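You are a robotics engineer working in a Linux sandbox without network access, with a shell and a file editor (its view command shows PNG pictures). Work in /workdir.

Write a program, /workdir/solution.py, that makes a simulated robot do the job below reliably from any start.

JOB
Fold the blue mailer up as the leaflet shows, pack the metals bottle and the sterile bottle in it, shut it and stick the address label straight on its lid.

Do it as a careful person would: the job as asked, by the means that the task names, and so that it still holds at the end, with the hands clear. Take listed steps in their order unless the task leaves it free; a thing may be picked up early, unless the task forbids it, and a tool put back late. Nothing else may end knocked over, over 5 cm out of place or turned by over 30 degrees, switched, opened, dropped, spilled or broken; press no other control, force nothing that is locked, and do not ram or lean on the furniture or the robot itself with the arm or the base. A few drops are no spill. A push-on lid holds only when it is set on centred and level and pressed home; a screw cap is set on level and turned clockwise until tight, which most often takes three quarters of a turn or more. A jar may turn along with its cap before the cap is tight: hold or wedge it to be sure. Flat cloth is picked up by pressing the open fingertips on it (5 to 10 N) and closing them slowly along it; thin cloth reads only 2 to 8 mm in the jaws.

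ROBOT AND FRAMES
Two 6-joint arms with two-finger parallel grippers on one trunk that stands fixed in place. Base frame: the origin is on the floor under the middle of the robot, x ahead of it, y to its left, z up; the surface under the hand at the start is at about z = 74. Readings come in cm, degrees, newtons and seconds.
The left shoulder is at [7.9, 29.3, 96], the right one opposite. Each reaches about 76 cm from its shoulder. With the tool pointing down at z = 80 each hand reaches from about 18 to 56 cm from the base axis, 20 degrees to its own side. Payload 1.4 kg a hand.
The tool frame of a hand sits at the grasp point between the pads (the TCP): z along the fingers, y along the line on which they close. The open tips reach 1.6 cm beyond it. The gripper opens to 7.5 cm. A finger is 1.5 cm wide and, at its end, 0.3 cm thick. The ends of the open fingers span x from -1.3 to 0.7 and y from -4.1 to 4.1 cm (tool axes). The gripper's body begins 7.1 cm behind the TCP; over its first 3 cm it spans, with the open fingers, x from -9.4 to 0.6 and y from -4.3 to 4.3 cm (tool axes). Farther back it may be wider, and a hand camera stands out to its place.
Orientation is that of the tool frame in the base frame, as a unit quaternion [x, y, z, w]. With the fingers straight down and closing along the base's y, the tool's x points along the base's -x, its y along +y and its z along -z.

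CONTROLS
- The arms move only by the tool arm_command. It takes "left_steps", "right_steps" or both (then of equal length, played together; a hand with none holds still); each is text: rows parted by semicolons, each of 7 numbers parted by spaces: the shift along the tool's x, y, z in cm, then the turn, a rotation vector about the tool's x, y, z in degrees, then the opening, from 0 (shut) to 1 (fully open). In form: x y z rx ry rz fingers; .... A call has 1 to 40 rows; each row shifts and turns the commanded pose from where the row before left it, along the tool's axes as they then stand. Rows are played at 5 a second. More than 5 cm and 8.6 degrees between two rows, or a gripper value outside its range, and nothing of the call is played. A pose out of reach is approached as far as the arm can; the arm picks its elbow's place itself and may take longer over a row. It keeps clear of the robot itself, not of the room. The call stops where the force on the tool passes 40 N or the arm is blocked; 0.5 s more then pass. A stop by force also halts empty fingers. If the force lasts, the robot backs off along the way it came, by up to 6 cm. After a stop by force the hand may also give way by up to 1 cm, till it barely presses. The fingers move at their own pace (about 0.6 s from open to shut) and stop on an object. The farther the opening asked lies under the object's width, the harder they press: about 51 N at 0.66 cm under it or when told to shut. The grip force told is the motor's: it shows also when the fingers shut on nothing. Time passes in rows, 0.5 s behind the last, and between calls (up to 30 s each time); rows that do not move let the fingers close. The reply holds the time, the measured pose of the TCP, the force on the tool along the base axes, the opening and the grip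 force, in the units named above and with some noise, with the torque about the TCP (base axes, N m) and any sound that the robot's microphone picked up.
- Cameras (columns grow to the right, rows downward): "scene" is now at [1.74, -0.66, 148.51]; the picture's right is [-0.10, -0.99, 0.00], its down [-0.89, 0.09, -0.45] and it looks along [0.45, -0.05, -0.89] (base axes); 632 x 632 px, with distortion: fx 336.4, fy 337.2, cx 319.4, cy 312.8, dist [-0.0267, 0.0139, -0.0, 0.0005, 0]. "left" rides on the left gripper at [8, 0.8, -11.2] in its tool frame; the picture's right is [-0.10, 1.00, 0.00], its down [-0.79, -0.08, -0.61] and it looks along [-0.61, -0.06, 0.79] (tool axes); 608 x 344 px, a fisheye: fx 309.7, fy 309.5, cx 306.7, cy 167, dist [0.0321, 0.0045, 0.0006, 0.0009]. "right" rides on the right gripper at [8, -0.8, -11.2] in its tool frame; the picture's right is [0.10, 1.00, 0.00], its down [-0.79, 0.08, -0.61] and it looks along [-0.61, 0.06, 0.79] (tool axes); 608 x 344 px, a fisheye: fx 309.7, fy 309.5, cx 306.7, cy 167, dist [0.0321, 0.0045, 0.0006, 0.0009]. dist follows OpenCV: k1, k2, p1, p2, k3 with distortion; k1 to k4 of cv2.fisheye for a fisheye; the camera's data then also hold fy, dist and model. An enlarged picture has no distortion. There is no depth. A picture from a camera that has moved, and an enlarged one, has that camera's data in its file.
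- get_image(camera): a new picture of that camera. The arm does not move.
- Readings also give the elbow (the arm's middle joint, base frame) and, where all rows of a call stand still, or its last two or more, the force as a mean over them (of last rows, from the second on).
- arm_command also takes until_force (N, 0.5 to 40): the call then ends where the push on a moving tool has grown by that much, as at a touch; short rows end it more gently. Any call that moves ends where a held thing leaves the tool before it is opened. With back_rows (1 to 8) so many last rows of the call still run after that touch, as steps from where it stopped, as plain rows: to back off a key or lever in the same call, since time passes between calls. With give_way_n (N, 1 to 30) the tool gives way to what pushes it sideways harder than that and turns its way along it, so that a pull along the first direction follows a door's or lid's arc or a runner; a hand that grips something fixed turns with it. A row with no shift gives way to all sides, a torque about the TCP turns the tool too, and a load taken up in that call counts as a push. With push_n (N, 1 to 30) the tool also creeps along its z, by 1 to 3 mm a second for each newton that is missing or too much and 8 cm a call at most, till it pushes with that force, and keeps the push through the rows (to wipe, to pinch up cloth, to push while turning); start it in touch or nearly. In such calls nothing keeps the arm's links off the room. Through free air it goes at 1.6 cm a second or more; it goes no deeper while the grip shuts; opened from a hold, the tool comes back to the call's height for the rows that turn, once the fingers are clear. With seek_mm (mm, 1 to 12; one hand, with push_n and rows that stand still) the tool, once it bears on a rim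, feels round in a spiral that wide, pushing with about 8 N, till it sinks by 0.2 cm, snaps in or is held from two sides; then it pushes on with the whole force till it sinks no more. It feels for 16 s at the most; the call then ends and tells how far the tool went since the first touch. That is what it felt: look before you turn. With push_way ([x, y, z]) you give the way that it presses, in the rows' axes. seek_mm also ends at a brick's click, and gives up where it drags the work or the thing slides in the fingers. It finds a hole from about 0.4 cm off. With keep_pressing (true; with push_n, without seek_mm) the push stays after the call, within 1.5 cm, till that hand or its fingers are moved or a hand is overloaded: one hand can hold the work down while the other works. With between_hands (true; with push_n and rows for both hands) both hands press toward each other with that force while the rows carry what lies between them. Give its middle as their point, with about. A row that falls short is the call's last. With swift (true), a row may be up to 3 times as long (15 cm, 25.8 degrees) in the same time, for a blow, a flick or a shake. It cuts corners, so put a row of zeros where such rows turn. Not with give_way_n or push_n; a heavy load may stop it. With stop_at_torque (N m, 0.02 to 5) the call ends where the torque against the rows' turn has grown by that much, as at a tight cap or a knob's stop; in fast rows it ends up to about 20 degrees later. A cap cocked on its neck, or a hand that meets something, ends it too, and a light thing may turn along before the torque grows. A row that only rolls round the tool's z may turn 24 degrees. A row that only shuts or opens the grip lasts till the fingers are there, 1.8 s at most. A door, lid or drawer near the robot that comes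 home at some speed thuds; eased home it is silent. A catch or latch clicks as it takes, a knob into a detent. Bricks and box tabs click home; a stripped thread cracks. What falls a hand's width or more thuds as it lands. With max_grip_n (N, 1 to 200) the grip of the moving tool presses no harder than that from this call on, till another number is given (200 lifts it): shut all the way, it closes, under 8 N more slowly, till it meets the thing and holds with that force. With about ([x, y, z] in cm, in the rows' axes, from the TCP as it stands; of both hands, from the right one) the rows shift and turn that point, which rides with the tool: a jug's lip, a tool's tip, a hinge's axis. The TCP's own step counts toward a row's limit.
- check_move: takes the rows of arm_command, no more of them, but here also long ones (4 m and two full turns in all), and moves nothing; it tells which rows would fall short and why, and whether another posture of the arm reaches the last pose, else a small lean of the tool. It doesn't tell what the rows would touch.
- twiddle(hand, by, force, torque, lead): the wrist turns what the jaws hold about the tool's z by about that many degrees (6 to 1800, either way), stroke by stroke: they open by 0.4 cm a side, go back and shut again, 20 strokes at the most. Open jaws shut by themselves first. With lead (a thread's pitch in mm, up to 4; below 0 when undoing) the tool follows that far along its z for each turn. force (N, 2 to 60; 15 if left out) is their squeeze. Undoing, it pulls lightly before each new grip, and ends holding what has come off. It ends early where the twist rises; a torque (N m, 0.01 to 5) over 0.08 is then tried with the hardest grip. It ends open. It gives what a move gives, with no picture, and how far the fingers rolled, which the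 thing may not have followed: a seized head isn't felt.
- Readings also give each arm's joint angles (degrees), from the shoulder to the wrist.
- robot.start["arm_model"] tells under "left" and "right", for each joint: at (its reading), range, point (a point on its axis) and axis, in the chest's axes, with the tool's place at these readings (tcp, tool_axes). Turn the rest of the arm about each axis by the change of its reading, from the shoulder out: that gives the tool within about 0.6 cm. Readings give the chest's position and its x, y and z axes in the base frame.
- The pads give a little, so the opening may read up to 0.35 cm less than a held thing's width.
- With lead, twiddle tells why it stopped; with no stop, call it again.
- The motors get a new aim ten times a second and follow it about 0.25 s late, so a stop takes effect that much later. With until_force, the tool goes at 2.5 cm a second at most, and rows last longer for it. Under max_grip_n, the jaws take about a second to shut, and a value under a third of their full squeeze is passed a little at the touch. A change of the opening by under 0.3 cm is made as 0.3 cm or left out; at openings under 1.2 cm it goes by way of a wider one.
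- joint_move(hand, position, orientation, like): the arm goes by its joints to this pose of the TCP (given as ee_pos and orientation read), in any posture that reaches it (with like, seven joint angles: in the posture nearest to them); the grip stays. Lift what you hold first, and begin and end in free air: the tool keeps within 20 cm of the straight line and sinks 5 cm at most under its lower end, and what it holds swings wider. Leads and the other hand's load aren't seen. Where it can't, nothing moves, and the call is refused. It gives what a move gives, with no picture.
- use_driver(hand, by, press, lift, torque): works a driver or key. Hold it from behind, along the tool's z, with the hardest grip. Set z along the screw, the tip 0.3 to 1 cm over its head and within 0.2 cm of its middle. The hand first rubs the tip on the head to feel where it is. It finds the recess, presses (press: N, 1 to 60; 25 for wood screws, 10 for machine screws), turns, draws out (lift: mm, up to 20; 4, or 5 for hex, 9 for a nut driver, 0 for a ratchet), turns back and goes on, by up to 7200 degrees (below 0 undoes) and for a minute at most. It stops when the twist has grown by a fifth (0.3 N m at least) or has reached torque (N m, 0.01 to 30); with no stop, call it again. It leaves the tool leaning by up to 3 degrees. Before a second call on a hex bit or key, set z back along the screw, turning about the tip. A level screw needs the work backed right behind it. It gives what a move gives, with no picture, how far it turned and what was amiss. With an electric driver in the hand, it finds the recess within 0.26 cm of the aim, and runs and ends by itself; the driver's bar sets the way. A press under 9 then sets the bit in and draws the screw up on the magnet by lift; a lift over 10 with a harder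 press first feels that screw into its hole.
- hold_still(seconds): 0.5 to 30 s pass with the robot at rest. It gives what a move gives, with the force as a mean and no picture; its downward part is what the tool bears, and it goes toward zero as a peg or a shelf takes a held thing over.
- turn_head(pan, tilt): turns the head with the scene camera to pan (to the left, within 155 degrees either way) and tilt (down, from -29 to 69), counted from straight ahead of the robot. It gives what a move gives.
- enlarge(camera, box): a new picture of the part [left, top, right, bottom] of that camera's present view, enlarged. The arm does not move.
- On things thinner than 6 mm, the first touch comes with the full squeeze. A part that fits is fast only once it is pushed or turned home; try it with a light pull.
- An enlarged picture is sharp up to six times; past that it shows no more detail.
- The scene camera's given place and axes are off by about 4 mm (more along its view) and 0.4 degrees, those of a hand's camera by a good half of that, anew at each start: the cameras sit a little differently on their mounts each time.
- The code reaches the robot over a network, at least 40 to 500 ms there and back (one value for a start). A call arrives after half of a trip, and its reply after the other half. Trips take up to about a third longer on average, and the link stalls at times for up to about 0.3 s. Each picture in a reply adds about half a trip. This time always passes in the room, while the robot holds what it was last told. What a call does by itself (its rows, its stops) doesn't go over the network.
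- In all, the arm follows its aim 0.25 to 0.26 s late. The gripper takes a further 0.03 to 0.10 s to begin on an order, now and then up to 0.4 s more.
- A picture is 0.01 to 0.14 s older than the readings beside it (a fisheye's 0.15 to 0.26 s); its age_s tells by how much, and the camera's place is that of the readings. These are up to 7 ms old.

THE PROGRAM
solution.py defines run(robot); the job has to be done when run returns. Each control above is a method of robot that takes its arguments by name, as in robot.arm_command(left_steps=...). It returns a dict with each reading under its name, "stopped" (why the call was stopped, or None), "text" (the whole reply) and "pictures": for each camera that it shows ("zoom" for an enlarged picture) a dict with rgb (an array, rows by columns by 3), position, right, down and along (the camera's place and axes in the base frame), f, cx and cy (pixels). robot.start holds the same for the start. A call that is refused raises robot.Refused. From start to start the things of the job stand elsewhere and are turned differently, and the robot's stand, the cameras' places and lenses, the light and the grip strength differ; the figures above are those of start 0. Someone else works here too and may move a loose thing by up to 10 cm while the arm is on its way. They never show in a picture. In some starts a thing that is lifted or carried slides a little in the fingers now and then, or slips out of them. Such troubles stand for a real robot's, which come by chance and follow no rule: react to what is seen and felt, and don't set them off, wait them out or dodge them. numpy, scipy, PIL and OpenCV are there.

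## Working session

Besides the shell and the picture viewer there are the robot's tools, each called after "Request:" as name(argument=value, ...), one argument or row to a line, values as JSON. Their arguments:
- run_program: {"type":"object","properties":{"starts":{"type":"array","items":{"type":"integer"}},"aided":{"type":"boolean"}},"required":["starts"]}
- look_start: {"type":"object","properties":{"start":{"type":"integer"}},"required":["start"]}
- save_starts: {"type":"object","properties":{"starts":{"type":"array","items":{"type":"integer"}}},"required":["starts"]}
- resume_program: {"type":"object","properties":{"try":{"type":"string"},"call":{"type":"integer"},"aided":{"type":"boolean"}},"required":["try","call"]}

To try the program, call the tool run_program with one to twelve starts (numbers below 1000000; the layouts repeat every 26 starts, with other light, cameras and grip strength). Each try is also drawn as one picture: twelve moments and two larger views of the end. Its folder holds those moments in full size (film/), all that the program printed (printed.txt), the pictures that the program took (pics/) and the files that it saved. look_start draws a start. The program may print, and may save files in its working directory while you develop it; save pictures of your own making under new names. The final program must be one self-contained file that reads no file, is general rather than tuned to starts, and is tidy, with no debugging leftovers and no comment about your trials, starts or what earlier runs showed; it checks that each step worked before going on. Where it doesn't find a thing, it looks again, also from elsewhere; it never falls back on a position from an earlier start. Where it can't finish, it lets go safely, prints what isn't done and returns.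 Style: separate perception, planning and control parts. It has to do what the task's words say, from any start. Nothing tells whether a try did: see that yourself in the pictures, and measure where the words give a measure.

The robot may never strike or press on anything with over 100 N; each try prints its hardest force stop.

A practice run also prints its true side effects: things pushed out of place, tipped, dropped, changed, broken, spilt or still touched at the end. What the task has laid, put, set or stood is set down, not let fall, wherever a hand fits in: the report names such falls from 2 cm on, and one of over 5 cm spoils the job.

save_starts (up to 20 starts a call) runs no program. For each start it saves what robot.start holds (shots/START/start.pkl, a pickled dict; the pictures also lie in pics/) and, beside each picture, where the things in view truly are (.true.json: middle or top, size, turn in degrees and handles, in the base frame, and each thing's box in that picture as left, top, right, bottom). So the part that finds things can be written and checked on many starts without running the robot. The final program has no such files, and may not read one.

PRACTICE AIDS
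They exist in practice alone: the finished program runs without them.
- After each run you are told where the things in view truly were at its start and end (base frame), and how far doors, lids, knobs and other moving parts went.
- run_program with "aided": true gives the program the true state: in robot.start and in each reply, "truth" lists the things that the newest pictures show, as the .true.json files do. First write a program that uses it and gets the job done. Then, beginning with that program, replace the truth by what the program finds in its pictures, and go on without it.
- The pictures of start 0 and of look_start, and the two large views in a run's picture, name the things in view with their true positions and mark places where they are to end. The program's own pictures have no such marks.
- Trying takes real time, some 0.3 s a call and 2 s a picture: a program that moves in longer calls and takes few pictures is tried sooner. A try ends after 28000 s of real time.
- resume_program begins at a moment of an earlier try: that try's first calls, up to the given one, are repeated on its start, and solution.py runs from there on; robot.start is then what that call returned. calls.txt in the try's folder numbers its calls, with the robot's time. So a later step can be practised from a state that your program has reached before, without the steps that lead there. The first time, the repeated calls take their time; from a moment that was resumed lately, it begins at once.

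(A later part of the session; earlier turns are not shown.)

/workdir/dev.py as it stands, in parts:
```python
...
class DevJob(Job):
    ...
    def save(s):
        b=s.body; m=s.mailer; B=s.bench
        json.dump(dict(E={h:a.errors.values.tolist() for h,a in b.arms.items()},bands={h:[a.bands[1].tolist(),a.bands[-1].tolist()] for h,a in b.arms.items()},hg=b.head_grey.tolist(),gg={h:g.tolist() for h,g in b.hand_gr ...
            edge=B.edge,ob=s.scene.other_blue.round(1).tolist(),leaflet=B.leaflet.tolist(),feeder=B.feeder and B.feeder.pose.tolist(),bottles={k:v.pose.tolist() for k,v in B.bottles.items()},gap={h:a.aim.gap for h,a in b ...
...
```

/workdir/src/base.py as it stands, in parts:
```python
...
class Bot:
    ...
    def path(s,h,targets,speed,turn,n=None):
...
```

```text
truly, at the start (base frame, cm): blue mailer middle [38.2, 12.6, 74.1], turned -179.0 degrees; metals bottle middle [36.5, 39.0, 75.7], turned 75.0 degrees; blue mailer inside top [38.2, 12.2, 74.2], turned -179.0 degrees; sterile bottle middle [27.1, 31.7, 75.7], turned -173.0 degrees; address label middle [51.8, -21.2, 81.5], turned -101.0 degrees; blue mailer right lid wing middle [28.0, -3.3, 74.1], turned to 0.0 degrees (shut 90.0, open 0.0); blue mailer front wall middle [38.1, 20.4, 74.1], turned to 0.0 degrees (shut 90.0, open 0.0); blue mailer right front ear middle [26.4, 20.0, 74.1], turned to -0.0 degrees (shut 90.0, open 0.0); blue mailer right back ear middle [26.8, 4.7, 74.1], turned to 0.0 degrees (shut 90.0, open 0.0); blue mailer lid middle [38.6, -2.9, 74.1], turned to -0.0 degrees (shut 90.0, open 0.0); blue mailer back wall middle [38.4, 4.8, 74.1], turned to -0.0 degrees (shut 90.0, open 0.0); blue mailer tuck flap middle [38.8, -10.2, 74.1], turned to -0.0 degrees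 (shut 90.0, open 0.0); blue mailer right outer wall middle [26.1, 12.3, 74.1], turned to -0.0 degrees (shut 90.0, open 0.0); blue mailer right wall top middle [23.4, 12.3, 74.1], turned to -0.0 degrees (shut 90.0, open 0.0); blue mailer right inner wall middle [20.7, 12.2, 74.1], turned to -0.0 degrees (shut 90.0, open 0.0); blue mailer left front ear middle [49.7, 20.6, 74.1], turned to -0.0 degrees (shut 90.0, open 0.0)
truly, at the end (base frame, cm): blue mailer middle [41.3, 10.5, 74.1], turned -93.0 degrees; metals bottle middle [42.7, 13.5, 75.9], turned 88.0 degrees; sterile bottle middle [41.7, 7.8, 75.9], turned 88.0 degrees; address label middle [41.4, 8.4, 79.0], turned -94.0 degrees; blue mailer left wall top middle [41.7, 19.9, 79.1], turned to 84.8 degrees (shut 90.0, open 0.0); blue mailer left front ear middle [38.7, 20.0, 76.5], turned to 89.5 degrees (shut 90.0, open 0.0); blue mailer left outer wall middle [41.7, 20.1, 76.6], turned to 89.5 degrees (shut 90.0, open 0.0); blue mailer left inner wall middle [41.7, 19.6, 76.7], turned to 94.3 degrees (shut 90.0, open 0.0); blue mailer left lid wing middle [41.6, 19.0, 77.1], turned to 97.9 degrees (shut 90.0, open 0.0); blue mailer front wall middle [35.9, 10.8, 76.6], turned to 89.4 degrees (shut 90.0, open 0.0); blue mailer tuck flap middle [36.1, 10.7, 76.5], turned to 88.1 degrees (shut 90.0, open 0.0); blue mailer lid middle [41.3, 10.5, 78.9], turned to 91.4 degrees (shut 90.0, open 0.0); label feeder middle [56.0, -22.0, 77.7], turned -101.0 degrees; blue mailer back wall middle [46.5, 10.3, 76.6], turned to 90.9 degrees (shut 90.0, open 0.0)
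truly, parts that move: blue mailer right lid wing turns from 90 (shut) to 0 (open) degrees: 0 at the start, -1.2 to 172 on the way, 93.1 at the end; blue mailer front wall turns from 90 (shut) to 0 (open) degrees: 0 at the start, 0 to 162.1 on the way, 89.4 at the end; blue mailer right front ear turns from 90 (shut) to 0 (open) degrees: -0 at the start, -72.4 to 154.5 on the way, 89.5 at the end; blue mailer right back ear turns from 90 (shut) to 0 (open) degrees: 0 at the start, -48 to 149.8 on the way, 89.5 at the end; blue mailer lid turns from 90 (shut) to 0 (open) degrees: -0 at the start, -9.4 to 91.5 on the way, 91.4 at the end; blue mailer back wall turns from 90 (shut) to 0 (open) degrees: -0 at the start, -0.3 to 159.1 on the way, 90.9 at the end; blue mailer tuck flap turns from 90 (shut) to 0 (open) degrees: -0 at the start, -0 to 123.6 on the way, 88.1 at the end; blue mailer right outer wall turns from 90 (shut) to 0 (open) degrees: -0 at the start, -0.1 to 90.5 on the way, 89.5 at the end

start 276: the program ran to its end; ended at 1577 s after 671 calls; force stops 0; side effects: none; picture: runs/151_start276/film.png
truly, at the start (base frame, cm): blue mailer middle [37.0, 10.7, 74.1], turned -104.0 degrees; metals bottle middle [41.9, 41.1, 75.7], turned 14.0 degrees; blue mailer inside top [37.4, 10.6, 74.2], turned -104.0 degrees; sterile bottle middle [57.3, 33.1, 75.7], turned 84.0 degrees; address label middle [54.8, -23.9, 81.5], turned -58.0 degrees; blue mailer right front ear middle [26.7, 1.3, 74.1], turned to -0.0 degrees (shut 90.0, open 0.0); blue mailer left front ear middle [32.5, 23.8, 74.1], turned to -0.0 degrees (shut 90.0, open 0.0); blue mailer right wall top middle [33.4, -3.7, 74.1], turned to 0.0 degrees (shut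 90.0, open 0.0); blue mailer right inner wall middle [32.7, -6.3, 74.1], turned to 0.0 degrees (shut 90.0, open 0.0); blue mailer right outer wall middle [34.0, -1.0, 74.1], turned to 0.0 degrees (shut 90.0, open 0.0); blue mailer left wall top middle [40.7, 25.1, 74.1], turned to 0.0 degrees (shut 90.0, open 0.0); blue mailer left outer wall middle [40.0, 22.4, 74.1], turned to 0.0 degrees (shut 90.0, open 0.0); blue mailer left inner wall middle [41.3, 27.7, 74.1], turned to 0.0 degrees (shut 90.0, open 0.0); blue mailer right back ear middle [41.6, -2.5, 74.1], turned to 0.0 degrees (shut 90.0, open 0.0); blue mailer front wall middle [29.5, 12.6, 74.1], turned to 0.0 degrees (shut 90.0, open 0.0); blue mailer left back ear middle [47.3, 20.1, 74.1], turned to 0.0 degrees (shut 90.0, open 0.0)
truly, at the end (base frame, cm): blue mailer middle [42.1, 11.7, 74.1], turned -91.0 degrees; metals bottle middle [43.1, 8.3, 75.9], turned -90.0 degrees; sterile bottle middle [42.8, 14.3, 75.9], turned 90.0 degrees; address label middle [42.4, 9.9, 79.0], turned -92.0 degrees; blue mailer left wall top middle [42.4, 21.1, 79.1], turned to 88.3 degrees (shut 90.0, open 0.0); blue mailer left front ear middle [39.3, 21.2, 76.5], turned to 89.5 degrees (shut 90.0, open 0.0); blue mailer left outer wall middle [42.4, 21.3, 76.6], turned to 89.5 degrees (shut 90.0, open 0.0); blue mailer left inner wall middle [42.3, 20.8, 76.7], turned to 90.9 degrees (shut 90.0, open 0.0); blue mailer left lid wing middle [42.2, 20.1, 77.1], turned to 103.2 degrees (shut 90.0, open 0.0); blue mailer front wall middle [36.8, 11.9, 76.6], turned to 89.3 degrees (shut 90.0, open 0.0); blue mailer tuck flap middle [37.0, 11.8, 76.5], turned to 88.4 degrees (shut 90.0, open 0.0); blue mailer lid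 middle [42.2, 11.7, 78.9], turned to 91.1 degrees (shut 90.0, open 0.0); blue mailer back wall middle [47.4, 11.6, 76.6], turned to 91.2 degrees (shut 90.0, open 0.0); label feeder middle [58.4, -21.6, 77.7], turned -58.0 degrees
truly, parts that move: blue mailer right front ear turns from 90 (shut) to 0 (open) degrees: -0 at the start, -71.5 to 148.1 on the way, 89.5 at the end; blue mailer left front ear turns from 90 (shut) to 0 (open) degrees: -0 at the start, -71.5 to 151.5 on the way, 89.5 at the end; blue mailer right wall top turns from 90 (shut) to 0 (open) degrees: 0 at the start, -1.2 to 100.8 on the way, 92.1 at the end; blue mailer right inner wall turns from 90 (shut) to 0 (open) degrees: 0 at the start, 0 to 99.3 on the way, 87 at the end; blue mailer right outer wall turns from 90 (shut) to 0 (open) degrees: 0 at the start, -0.1 to 90.6 on the way, 89.5 at the end; blue mailer left wall top turns from 90 (shut) to 0 (open) degrees: 0 at the start, -0.1 to 90.8 on the way, 88.3 at the end; blue mailer left outer wall turns from 90 (shut) to 0 (open) degrees: 0 at the start, -4.6 to 90.6 on the way, 89.5 at the end; blue mailer left inner wall turns from 90 (shut) to 0 (open) degrees: 0 at the start, 0 to 126.5 on the way, 90.9 at the end

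start 277: the program ran to its end; ended at 1558 s after 668 calls; force stops 0; side effects: none; picture: runs/151_start277/film.png
truly, at the start (base frame, cm): blue mailer middle [35.8, -3.4, 74.1], turned -99.0 degrees; metals bottle middle [50.4, 17.6, 75.7], turned -4.0 degrees; blue mailer inside top [36.2, -3.5, 74.2], turned -99.0 degrees; sterile bottle middle [26.7, 30.0, 75.7], turned -86.0 degrees; address label middle [35.3, -45.5, 81.5], turned -128.0 degrees; blue mailer right outer wall middle [33.9, -15.3, 74.1], turned to 0.0 degrees (shut 90.0, open 0.0); blue mailer right wall top middle [33.5, -18.0, 74.1], turned to 0.0 degrees (shut 90.0, open 0.0); blue mailer right inner wall middle [33.0, -20.7, 74.1], turned to 0.0 degrees (shut 90.0, open 0.0); blue mailer left front ear middle [30.1, 9.3, 74.1], turned to -0.0 degrees (shut 90.0, open 0.0); blue mailer right back ear middle [41.5, -16.1, 74.1], turned to 0.0 degrees (shut 90.0, open 0.0); blue mailer left inner wall middle [38.6, 13.9, 74.1], turned to 0.0 degrees (shut 90.0, open 0.0); blue mailer left wall top middle [38.2, 11.2, 74.1], turned to 0.0 degrees (shut 90.0, open 0.0); blue mailer left outer wall middle [37.7, 8.5, 74.1], turned to 0.0 degrees (shut 90.0, open 0.0); blue mailer right front ear middle [26.4, -13.7, 74.1], turned to -0.0 degrees (shut 90.0, open 0.0); blue mailer right lid wing middle [49.6, -16.3, 74.1], turned to 0.0 degrees (shut 90.0, open 0.0); blue mailer back wall middle [43.5, -4.6, 74.1], turned to -0.0 degrees (shut 90.0, open 0.0)
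truly, at the end (base frame, cm): blue mailer middle [42.5, 2.5, 74.1], turned -95.0 degrees; metals bottle middle [43.3, -0.3, 75.9], turned -95.0 degrees; blue mailer inside top [42.9, 2.5, 74.2], turned -95.0 degrees; sterile bottle middle [43.4, 5.4, 75.9], turned -92.0 degrees; address label middle [42.3, 0.4, 79.0], turned -96.0 degrees; label feeder middle [38.7, -48.2, 77.7], turned -128.0 degrees; blue mailer left wall top middle [43.3, 11.9, 79.1], turned to 85.9 degrees (shut 90.0, open 0.0); blue mailer left front ear middle [40.3, 12.1, 76.5], turned to 89.5 degrees (shut 90.0, open 0.0); blue mailer left outer wall middle [43.4, 12.1, 76.6], turned to 89.5 degrees (shut 90.0, open 0.0); blue mailer left inner wall middle [43.3, 11.6, 76.7], turned to 93.2 degrees (shut 90.0, open 0.0); blue mailer left lid wing middle [43.1, 11.0, 77.1], turned to 100.1 degrees (shut 90.0, open 0.0); blue mailer right wall top middle [41.7, -6.8, 79.1], turned to 95.6 degrees (shut 90.0, open 0.0); blue mailer right front ear middle [38.6, -6.5, 76.5], turned to 89.5 degrees (shut 90.0, open 0.0); blue mailer right outer wall middle [41.6, -7.0, 76.6], turned to 89.5 degrees (shut 90.0, open 0.0); blue mailer right inner wall middle [41.7, -6.5, 76.6], turned to 83.6 degrees (shut 90.0, open 0.0); blue mailer right lid wing middle [41.6, -6.0, 77.1], turned to 94.5 degrees (shut 90.0, open 0.0)
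truly, parts that move: blue mailer right outer wall turns from 90 (shut) to 0 (open) degrees: 0 at the start, -0.1 to 90.6 on the way, 89.5 at the end; blue mailer right wall top turns from 90 (shut) to 0 (open) degrees: 0 at the start, -1.3 to 104 on the way, 95.6 at the end; blue mailer right inner wall turns from 90 (shut) to 0 (open) degrees: 0 at the start, 0 to 108.3 on the way, 83.6 at the end; blue mailer left front ear turns from 90 (shut) to 0 (open) degrees: -0 at the start, -65.3 to 152.6 on the way, 89.5 at the end; blue mailer right back ear turns from 90 (shut) to 0 (open) degrees: 0 at the start, -28.8 to 141.5 on the way, 89.5 at the end; blue mailer left inner wall turns from 90 (shut) to 0 (open) degrees: 0 at the start, 0 to 124.4 on the way, 93.2 at the end; blue mailer left wall top turns from 90 (shut) to 0 (open) degrees: 0 at the start, -0.2 to 88.1 on the way, 85.9 at the end; blue mailer left outer wall turns from 90 (shut) to 0 (open) degrees: 0 at the start, -4.7 to 90.9 on the way, 89.5 at the end
```

```bash
cd /workdir; for d in runs/151_start*; do echo "$d printed: $(wc -c < $d/printed.txt) $(head -c 200 $d/printed.txt) pics: $(ls $d/pics | wc -l)"; done; ls runs/151_start267/pics | tail -50 | tr '\n' ' '; grep -n -i "stop" runs/151_start271/calls.txt runs/151_start267/calls.txt runs/151_start274/calls.txt | cut -c1-220 | head; head -3 runs/151_start271/calls.txt | cut -c1-200
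```

```text
runs/151_start266 printed: 0  pics: 254
runs/151_start267 printed: 0  pics: 236
runs/151_start268 printed: 0  pics: 232
runs/151_start269 printed: 0  pics: 328
runs/151_start270 printed: 0  pics: 228
runs/151_start271 printed: 0  pics: 260
runs/151_start272 printed: 0  pics: 260
runs/151_start273 printed: 0  pics: 240
runs/151_start274 printed: 0  pics: 264
runs/151_start275 printed: 0  pics: 240
runs/151_start276 printed: 0  pics: 240
runs/151_start277 printed: 0  pics: 246
676_zoom.json 676_zoom.png 677_zoom.json 677_zoom.png 680_left.json 680_left.png 685_zoom.json 685_zoom.png 692_scene.json 692_scene.png 693_zoom.json 693_zoom.png 694_zoom.json 694_zoom.png 695_zoom.json 695_zoom.png 698_left.json 698_left.png 700_zoom.json 700_zoom.png 709_zoom.json 709_zoom.png 712_left.json 712_left.png 714_zoom.json 714_zoom.png 740_zoom.json 740_zoom.png 743_left.json 743_left.png 747_scene.json 747_scene.png 748_zoom.json 748_zoom.png 751_right.json 751_right.png 757_zoom.json 757_zoom.png 758_zoom.json 758_zoom.png 760_zoom.json 760_zoom.png 762_zoom.json 762_zoom.png 766_zoom.json 766_zoom.png 782_zoom.json 782_zoom.png 783_zoom.json 783_zoom.png 1 2.1 s arm_command
2 6.0 s arm_command
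3 7.3 s turn_head
```

```bash
cd /workdir && cat > sheet.py <<'E'
import sys,glob,os
from PIL import Image,ImageDraw
run=sys.argv[1]; rows=[]
for d in sorted(glob.glob(f'runs/{run}_start*')):
    P=sorted(glob.glob(d+'/pics/*.png'),key=lambda f:int(os.path.basename(f).split('_')[0]))
    sc=[i for i,f in enumerate(P) if f.endswith('scene.png')]
    # the last zoom before the first side look of the shutting step
    last=sc[-1]
    sides=[i for i,f in enumerate(P[:last]) if f.endswith(('left.png','right.png'))]
    i=sides[-3]-1
    Z=[f for f in P if f.endswith('zoom.png')]
    rows.append((d[-3:],P[i],Z[-2]))
W=300; S=Image.new('RGB',(W*6,W*((len(rows)*2+5)//6)))
for k,(n,a,b) in enumerate(rows):
    for j,f in enumerate((a,b)):
        im=Image.open(f).convert('RGB'); w,h=im.size; im=im.crop((w*.2,h*.2,w*.8,h*.8)).resize((W,W),Image.LANCZOS)
        ImageDraw.Draw(im).text((4,4),n+' '+os.path.basename(f),fill='yellow'); S.paste(im,(((2*k+j)%6)*W,((2*k+j)//6)*W))
S.save('sheet.png')
E
python3 sheet.py 151
```

```text
(no output)
```

View /workdir/sheet.png

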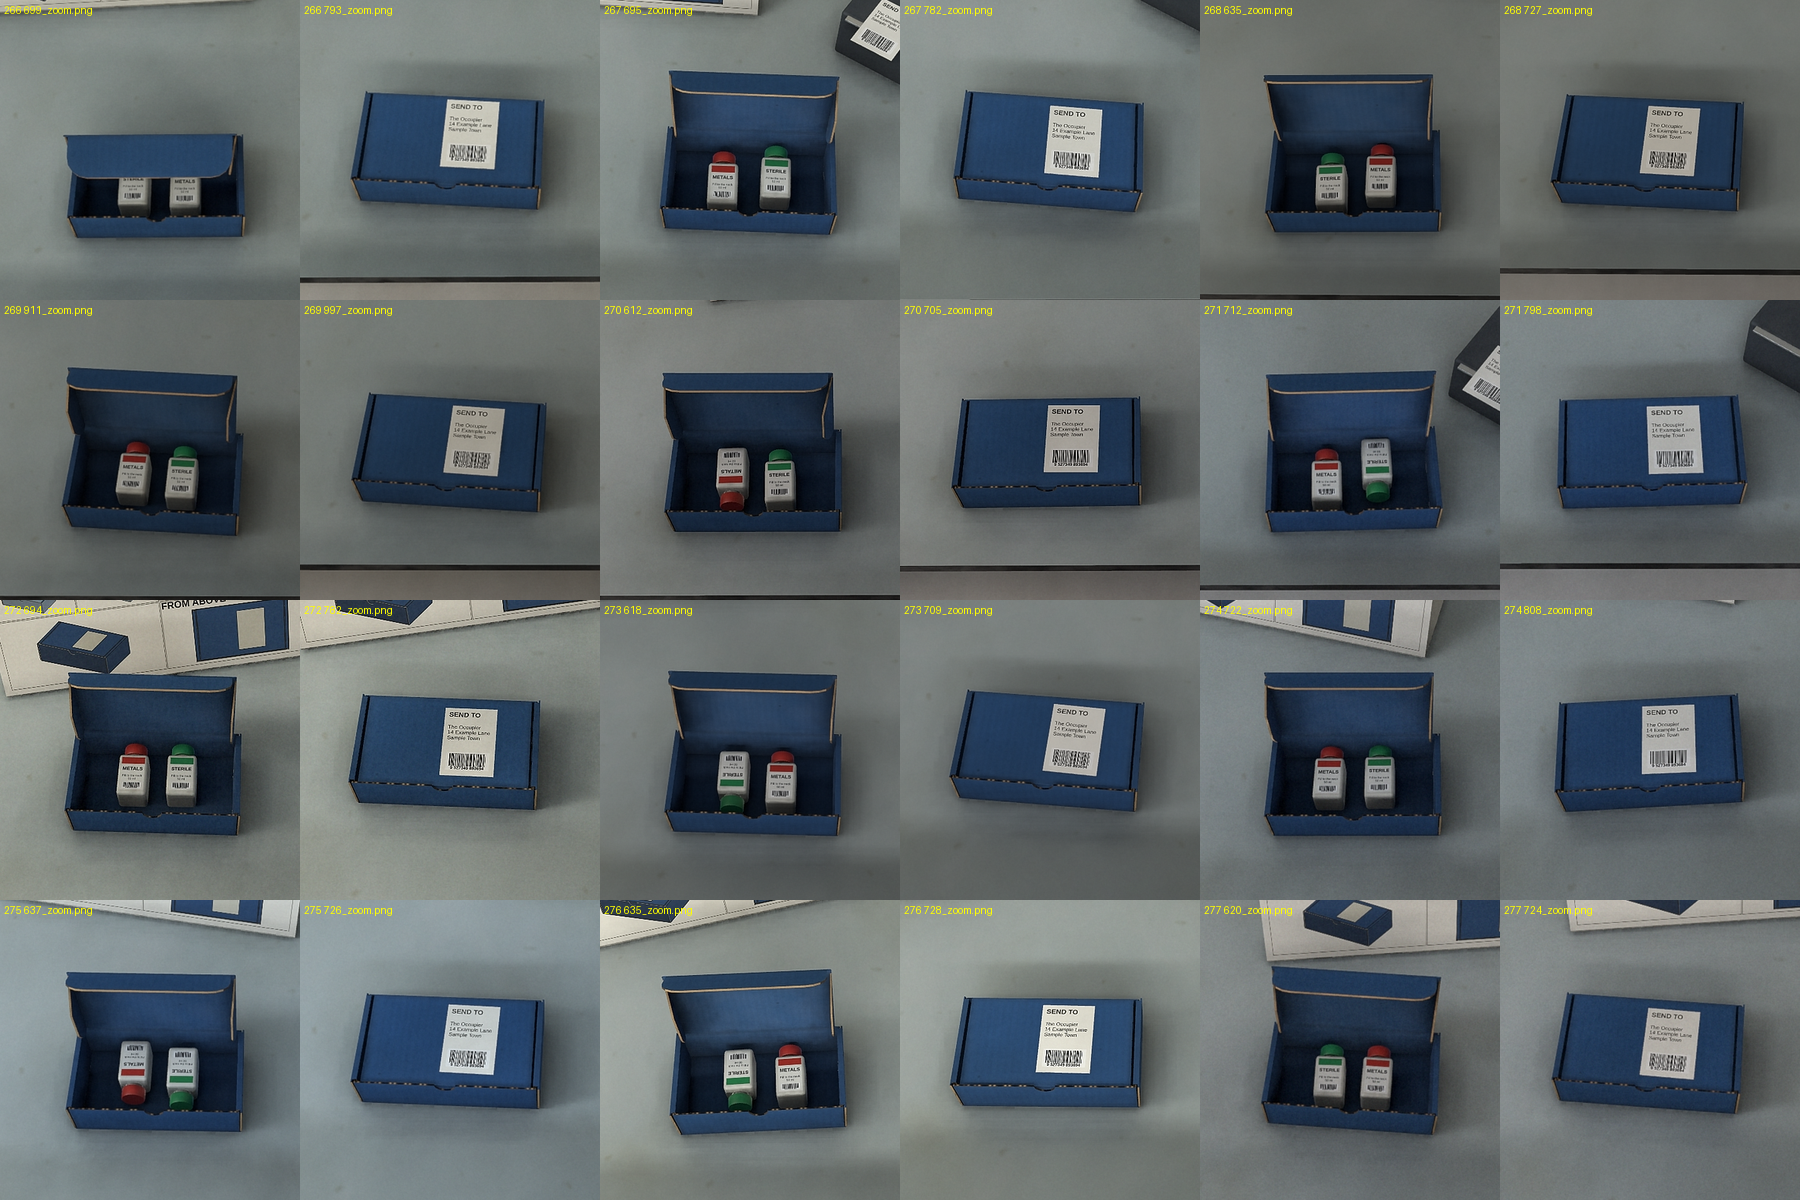

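```bash
cd /workdir && ls runs/151_start266/pics/*.png | xargs -n1 basename | sort -n | tail -32 | tr '\n' ' '; python3 - <<'E'
import glob,os
from PIL import Image,ImageDraw
P=sorted(glob.glob('runs/151_start266/pics/*.png'),key=lambda f:int(os.path.basename(f).split('_')[0]))
P=[f for f in P if 676<=int(os.path.basename(f).split('_')[0])<=760][:15]
S=Image.new('RGB',(5*300,3*300))
for k,f in enumerate(P):
    im=Image.open(f).convert('RGB'); im.thumbnail((300,300)); ImageDraw.Draw(im).text((4,4),os.path.basename(f),fill='yellow'); S.paste(im,(k%5*300,k//5*300))
S.save('sheet2.png')
E
```

```text
655_zoom.png 664_scene.png 665_zoom.png 666_zoom.png 667_zoom.png 670_left.png 675_zoom.png 682_scene.png 683_zoom.png 684_zoom.png 685_zoom.png 688_right.png 690_zoom.png 699_zoom.png 702_right.png 704_zoom.png 736_zoom.png 739_right.png 743_scene.png 744_zoom.png 747_zoom.png 753_zoom.png 756_right.png 762_zoom.png 763_zoom.png 765_zoom.png 767_zoom.png 771_zoom.png 789_zoom.png 792_scene.png 793_zoom.png 794_zoom.png 
```

View /workdir/sheet2.png

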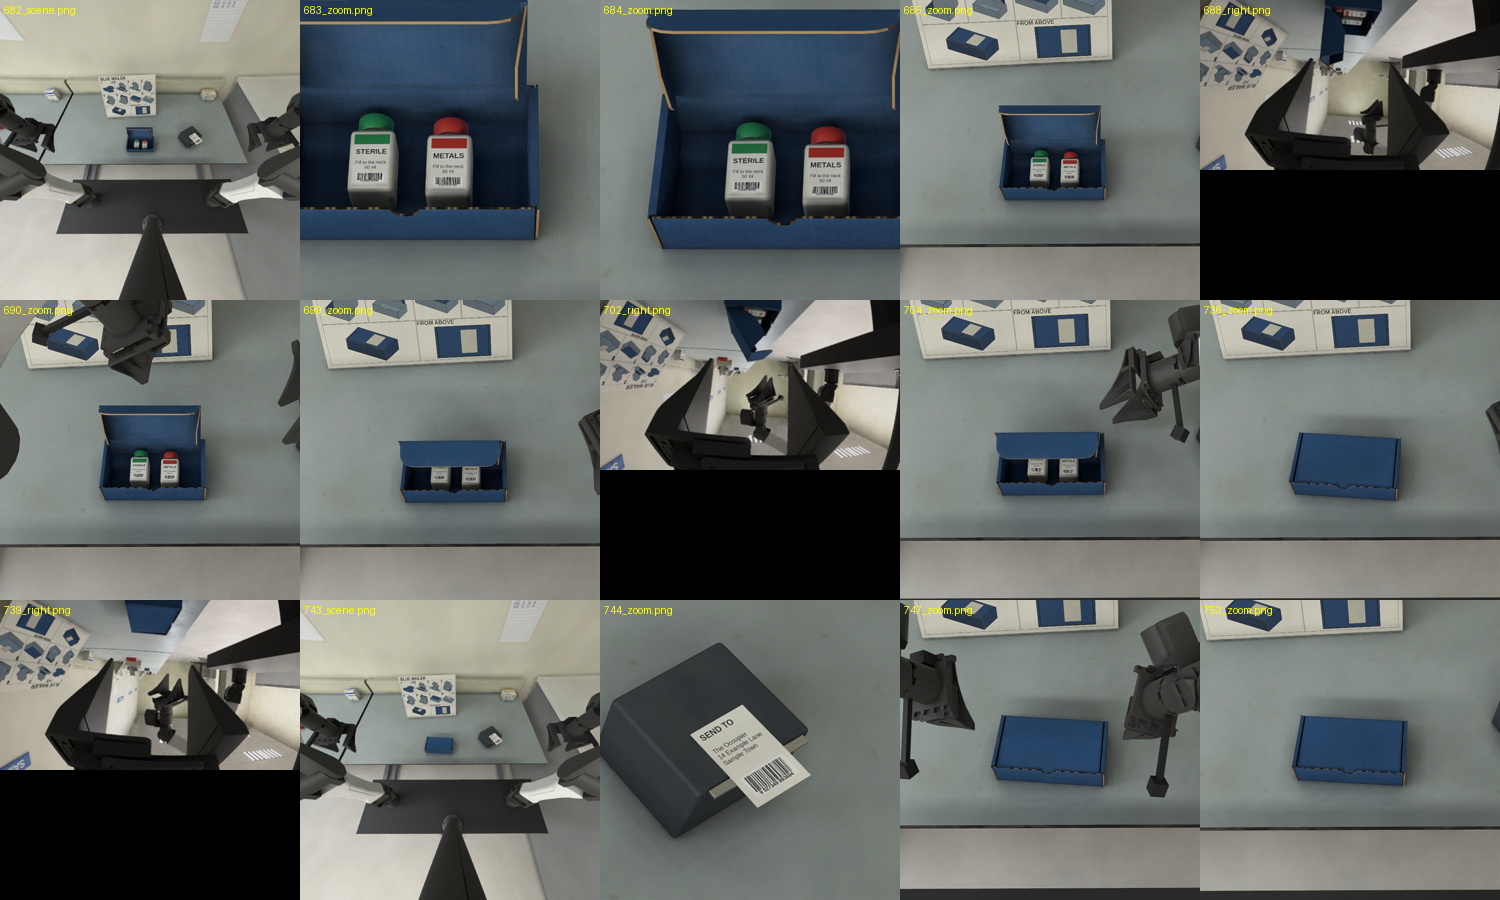

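Request:
run_program(
  starts=[278,279,280,281,282,283,284,285,286,287,288,289],
)

```text
start 278: the program ran to its end; ended at 1612 s after 708 calls; force stops 0; side effects: none; picture: runs/152_start278/film.png
truly, at the start (base frame, cm): blue mailer middle [45.5, 16.4, 74.1], turned 164.0 degrees; metals bottle middle [37.2, 39.9, 75.7], turned -112.0 degrees; blue mailer inside top [45.4, 16.0, 74.2], turned 164.0 degrees; sterile bottle middle [47.7, 41.7, 75.7], turned -139.0 degrees; address label middle [57.0, -27.8, 81.5], turned -70.0 degrees; blue mailer right lid wing middle [31.1, 4.1, 74.1], turned to 0.0 degrees (shut 90.0, open 0.0); blue mailer right back ear middle [32.3, 12.1, 74.1], turned to 0.0 degrees (shut 90.0, open 0.0); blue mailer tuck flap middle [39.4, -5.7, 74.1], turned to -0.0 degrees (shut 90.0, open 0.0); blue mailer lid middle [41.4, 1.4, 74.1], turned to -0.0 degrees (shut 90.0, open 0.0); blue mailer right front ear middle [36.4, 26.8, 74.1], turned to -0.0 degrees (shut 90.0, open 0.0); blue mailer back wall middle [43.4, 8.8, 74.1], turned to -0.0 degrees (shut 90.0, open 0.0); blue mailer right wall top middle [31.3, 20.3, 74.1], turned to 0.0 degrees (shut 90.0, open 0.0); blue mailer right outer wall middle [33.9, 19.6, 74.1], turned to 0.0 degrees (shut 90.0, open 0.0); blue mailer right inner wall middle [28.7, 21.1, 74.1], turned to 0.0 degrees (shut 90.0, open 0.0); blue mailer left lid wing middle [51.5, -1.6, 74.1], turned to 0.0 degrees (shut 90.0, open 0.0); blue mailer front wall middle [47.6, 23.8, 74.1], turned to 0.0 degrees (shut 90.0, open 0.0)
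truly, at the end (base frame, cm): blue mailer middle [40.4, 11.0, 74.1], turned -93.0 degrees; metals bottle middle [40.9, 13.8, 75.9], turned -92.0 degrees; blue mailer inside top [40.8, 11.0, 74.2], turned -93.0 degrees; sterile bottle middle [40.6, 8.2, 75.9], turned -91.0 degrees; address label middle [41.1, 8.9, 79.1], turned -95.0 degrees; blue mailer left wall top middle [40.9, 20.4, 79.1], turned to 84.6 degrees (shut 90.0, open 0.0); blue mailer left front ear middle [37.9, 20.5, 76.5], turned to 89.5 degrees (shut 90.0, open 0.0); blue mailer left outer wall middle [40.9, 20.6, 76.6], turned to 89.5 degrees (shut 90.0, open 0.0); blue mailer left lid wing middle [40.7, 19.7, 77.1], turned to 92.8 degrees (shut 90.0, open 0.0); blue mailer left inner wall middle [40.9, 20.1, 76.7], turned to 94.5 degrees (shut 90.0, open 0.0); blue mailer front wall middle [35.1, 11.3, 76.6], turned to 89.2 degrees (shut 90.0, open 0.0); blue mailer tuck flap middle [35.3, 11.3, 76.5], turned to 88.5 degrees (shut 90.0, open 0.0); blue mailer lid middle [40.4, 11.0, 78.9], turned to 91.0 degrees (shut 90.0, open 0.0); blue mailer back wall middle [45.6, 10.7, 76.6], turned to 91.3 degrees (shut 90.0, open 0.0); label feeder middle [61.1, -26.3, 77.7], turned -70.0 degrees
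truly, parts that move: blue mailer right lid wing turns from 90 (shut) to 0 (open) degrees: 0 at the start, 0 to 172 on the way, 100.8 at the end; blue mailer right back ear turns from 90 (shut) to 0 (open) degrees: 0 at the start, -45.4 to 145 on the way, 89.5 at the end; blue mailer tuck flap turns from 90 (shut) to 0 (open) degrees: -0 at the start, -1.3 to 115.4 on the way, 88.5 at the end; blue mailer lid turns from 90 (shut) to 0 (open) degrees: -0 at the start, -6.6 to 91.3 on the way, 91 at the end; blue mailer right front ear turns from 90 (shut) to 0 (open) degrees: -0 at the start, -74.7 to 148.8 on the way, 89.5 at the end; blue mailer back wall turns from 90 (shut) to 0 (open) degrees: -0 at the start, -0.2 to 157.9 on the way, 91.3 at the end; blue mailer right wall top turns from 90 (shut) to 0 (open) degrees: 0 at the start, -0.1 to 89 on the way, 86.8 at the end; blue mailer right outer wall turns from 90 (shut) to 0 (open) degrees: 0 at the start, 0 to 90.6 on the way, 89.5 at the end

start 279: the program ran to its end; ended at 1370 s after 660 calls; force stops 0; side effects: none; picture: runs/152_start279/film.png
truly, at the start (base frame, cm): blue mailer middle [36.7, 1.2, 74.1], turned -90.0 degrees; metals bottle middle [43.4, 26.0, 75.7], turned -17.0 degrees; blue mailer inside top [37.1, 1.2, 74.2], turned -90.0 degrees; sterile bottle middle [49.5, 14.9, 75.8], turned -167.0 degrees; address label middle [53.0, -33.1, 81.5], turned -94.0 degrees; blue mailer right front ear middle [29.0, -10.4, 74.1], turned to -0.0 degrees (shut 90.0, open 0.0); blue mailer right outer wall middle [36.6, -10.9, 74.1], turned to -0.0 degrees (shut 90.0, open 0.0); blue mailer right wall top middle [36.6, -13.6, 74.1], turned to 0.0 degrees (shut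 90.0, open 0.0); blue mailer right inner wall middle [36.6, -16.3, 74.1], turned to 0.0 degrees (shut 90.0, open 0.0); blue mailer front wall middle [28.9, 1.2, 74.1], turned to 0.0 degrees (shut 90.0, open 0.0); blue mailer right back ear middle [44.3, -10.4, 74.1], turned to 0.0 degrees (shut 90.0, open 0.0); blue mailer back wall middle [44.5, 1.2, 74.1], turned to -0.0 degrees (shut 90.0, open 0.0); blue mailer right lid wing middle [52.3, -9.4, 74.1], turned to 0.0 degrees (shut 90.0, open 0.0); blue mailer left front ear middle [29.0, 12.8, 74.1], turned to -0.0 degrees (shut 90.0, open 0.0); blue mailer lid middle [52.2, 1.2, 74.1], turned to -0.0 degrees (shut 90.0, open 0.0); blue mailer left outer wall middle [36.7, 13.3, 74.1], turned to 0.0 degrees (shut 90.0, open 0.0)
truly, at the end (base frame, cm): blue mailer middle [41.7, 3.4, 74.1], turned -89.0 degrees; metals bottle middle [42.5, 6.3, 75.9], turned -89.0 degrees; blue mailer inside top [42.1, 3.4, 74.2], turned -89.0 degrees; sterile bottle middle [42.5, 0.4, 75.9], turned -88.0 degrees; address label middle [41.9, 1.2, 79.0], turned -89.0 degrees; blue mailer left wall top middle [41.5, 12.8, 79.1], turned to 85.3 degrees (shut 90.0, open 0.0); blue mailer left front ear middle [38.5, 12.7, 76.5], turned to 89.5 degrees (shut 90.0, open 0.0); label feeder middle [57.3, -33.4, 77.7], turned -94.0 degrees; blue mailer left outer wall middle [41.5, 13.0, 76.6], turned to 89.5 degrees (shut 90.0, open 0.0); blue mailer left inner wall middle [41.5, 12.5, 76.7], turned to 93.9 degrees (shut 90.0, open 0.0); blue mailer left lid wing middle [41.4, 11.8, 77.1], turned to 101.0 degrees (shut 90.0, open 0.0); blue mailer right wall top middle [41.8, -6.0, 79.1], turned to 87.8 degrees (shut 90.0, open 0.0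); blue mailer right front ear middle [38.8, -6.0, 76.5], turned to 89.5 degrees (shut 90.0, open 0.0); blue mailer right outer wall middle [41.8, -6.2, 76.6], turned to 89.5 degrees (shut 90.0, open 0.0); blue mailer right inner wall middle [41.8, -5.7, 76.7], turned to 91.3 degrees (shut 90.0, open 0.0); blue mailer right lid wing middle [41.7, -5.2, 77.1], turned to 95.8 degrees (shut 90.0, open 0.0)
truly, parts that move: blue mailer right front ear turns from 90 (shut) to 0 (open) degrees: -0 at the start, -46.8 to 154.5 on the way, 89.5 at the end; blue mailer right outer wall turns from 90 (shut) to 0 (open) degrees: -0 at the start, -0.1 to 90.6 on the way, 89.5 at the end; blue mailer right wall top turns from 90 (shut) to 0 (open) degrees: 0 at the start, -1.2 to 104.1 on the way, 87.8 at the end; blue mailer right inner wall turns from 90 (shut) to 0 (open) degrees: 0 at the start, -0.1 to 107.1 on the way, 91.3 at the end; blue mailer front wall turns from 90 (shut) to 0 (open) degrees: 0 at the start, 0 to 154.1 on the way, 89.3 at the end; blue mailer right back ear turns from 90 (shut) to 0 (open) degrees: 0 at the start, -33.8 to 145.5 on the way, 89.5 at the end; blue mailer back wall turns from 90 (shut) to 0 (open) degrees: -0 at the start, -0.1 to 155.3 on the way, 91.1 at the end; blue mailer right lid wing turns from 90 (shut) to 0 (open) degrees: 0 at the start, 0 to 172 on the way, 95.8 at the end

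start 280: the program ran to its end; ended at 1381 s after 657 calls; force stops 0; side effects: none; picture: runs/152_start280/film.png
truly, at the start (base frame, cm): blue mailer middle [37.1, 5.7, 74.1], turned -92.0 degrees; metals bottle middle [34.9, 36.2, 75.7], turned 122.0 degrees; blue mailer inside top [37.5, 5.6, 74.2], turned -92.0 degrees; sterile bottle middle [55.1, 32.0, 75.7], turned -4.0 degrees; address label middle [40.3, -43.4, 81.5], turned -75.0 degrees; blue mailer left inner wall middle [37.8, 23.2, 74.1], turned to 0.0 degrees (shut 90.0, open 0.0); blue mailer left wall top middle [37.7, 20.5, 74.1], turned to 0.0 degrees (shut 90.0, open 0.0); blue mailer right front ear middle [29.1, -5.7, 74.1], turned to -0.0 degrees (shut 90.0, open 0.0); blue mailer right wall top middle [36.6, -9.2, 74.1], turned to 0.0 degrees (shut 90.0, open 0.0); blue mailer left outer wall middle [37.6, 17.8, 74.1], turned to 0.0 degrees (shut 90.0, open 0.0); blue mailer right outer wall middle [36.7, -6.4, 74.1], turned to 0.0 degrees (shut 90.0, open 0.0); blue mailer right inner wall middle [36.5, -11.8, 74.1], turned to 0.0 degrees (shut 90.0, open 0.0); blue mailer left front ear middle [29.9, 17.6, 74.1], turned to -0.0 degrees (shut 90.0, open 0.0); blue mailer left back ear middle [45.2, 17.0, 74.1], turned to 0.0 degrees (shut 90.0, open 0.0); blue mailer right back ear middle [44.3, -6.2, 74.1], turned to 0.0 degrees (shut 90.0, open 0.0); blue mailer front wall middle [29.4, 5.9, 74.1], turned to 0.0 degrees (shut 90.0, open 0.0)
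truly, at the end (base frame, cm): blue mailer middle [42.5, 7.6, 74.1], turned -89.0 degrees; metals bottle middle [42.6, 5.0, 75.9], turned 91.0 degrees; blue mailer inside top [42.9, 7.6, 74.2], turned -89.0 degrees; sterile bottle middle [42.4, 10.7, 75.9], turned -90.0 degrees; address label middle [42.7, 4.9, 79.0], turned -90.0 degrees; label feeder middle [44.5, -42.3, 77.7], turned -75.0 degrees; blue mailer left wall top middle [42.3, 17.0, 79.1], turned to 93.6 degrees (shut 90.0, open 0.0); blue mailer left front ear middle [39.2, 16.9, 76.5], turned to 89.5 degrees (shut 90.0, open 0.0); blue mailer left outer wall middle [42.3, 17.2, 76.6], turned to 89.5 degrees (shut 90.0, open 0.0); blue mailer left lid wing middle [42.2, 16.3, 77.1], turned to 92.3 degrees (shut 90.0, open 0.0); blue mailer left inner wall middle [42.3, 16.7, 76.6], turned to 85.6 degrees (shut 90.0, open 0.0); blue mailer front wall middle [37.1, 7.5, 76.6], turned to 89.3 degrees (shut 90.0, open 0.0); blue mailer tuck flap middle [37.3, 7.5, 76.5], turned to 88.4 degrees (shut 90.0, open 0.0); blue mailer lid middle [42.5, 7.6, 78.9], turned to 91.1 degrees (shut 90.0, open 0.0)
truly, parts that move: blue mailer left inner wall turns from 90 (shut) to 0 (open) degrees: 0 at the start, 0 to 97.5 on the way, 85.6 at the end; blue mailer left wall top turns from 90 (shut) to 0 (open) degrees: 0 at the start, -1.2 to 103.9 on the way, 93.6 at the end; blue mailer right front ear turns from 90 (shut) to 0 (open) degrees: -0 at the start, -72.4 to 147.1 on the way, 89.5 at the end; blue mailer right wall top turns from 90 (shut) to 0 (open) degrees: 0 at the start, 0 to 89.7 on the way, 87.4 at the end; blue mailer left outer wall turns from 90 (shut) to 0 (open) degrees: 0 at the start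, -5.9 to 90.5 on the way, 89.5 at the end; blue mailer right outer wall turns from 90 (shut) to 0 (open) degrees: 0 at the start, 0 to 90.6 on the way, 89.5 at the end; blue mailer right inner wall turns from 90 (shut) to 0 (open) degrees: 0 at the start, 0 to 126 on the way, 91.8 at the end; blue mailer left front ear turns from 90 (shut) to 0 (open) degrees: -0 at the start, -72.4 to 152.5 on the way, 89.5 at the end

start 281: the program ran to its end; ended at 1389 s after 655 calls; force stops 0; side effects: none; picture: runs/152_start281/film.png
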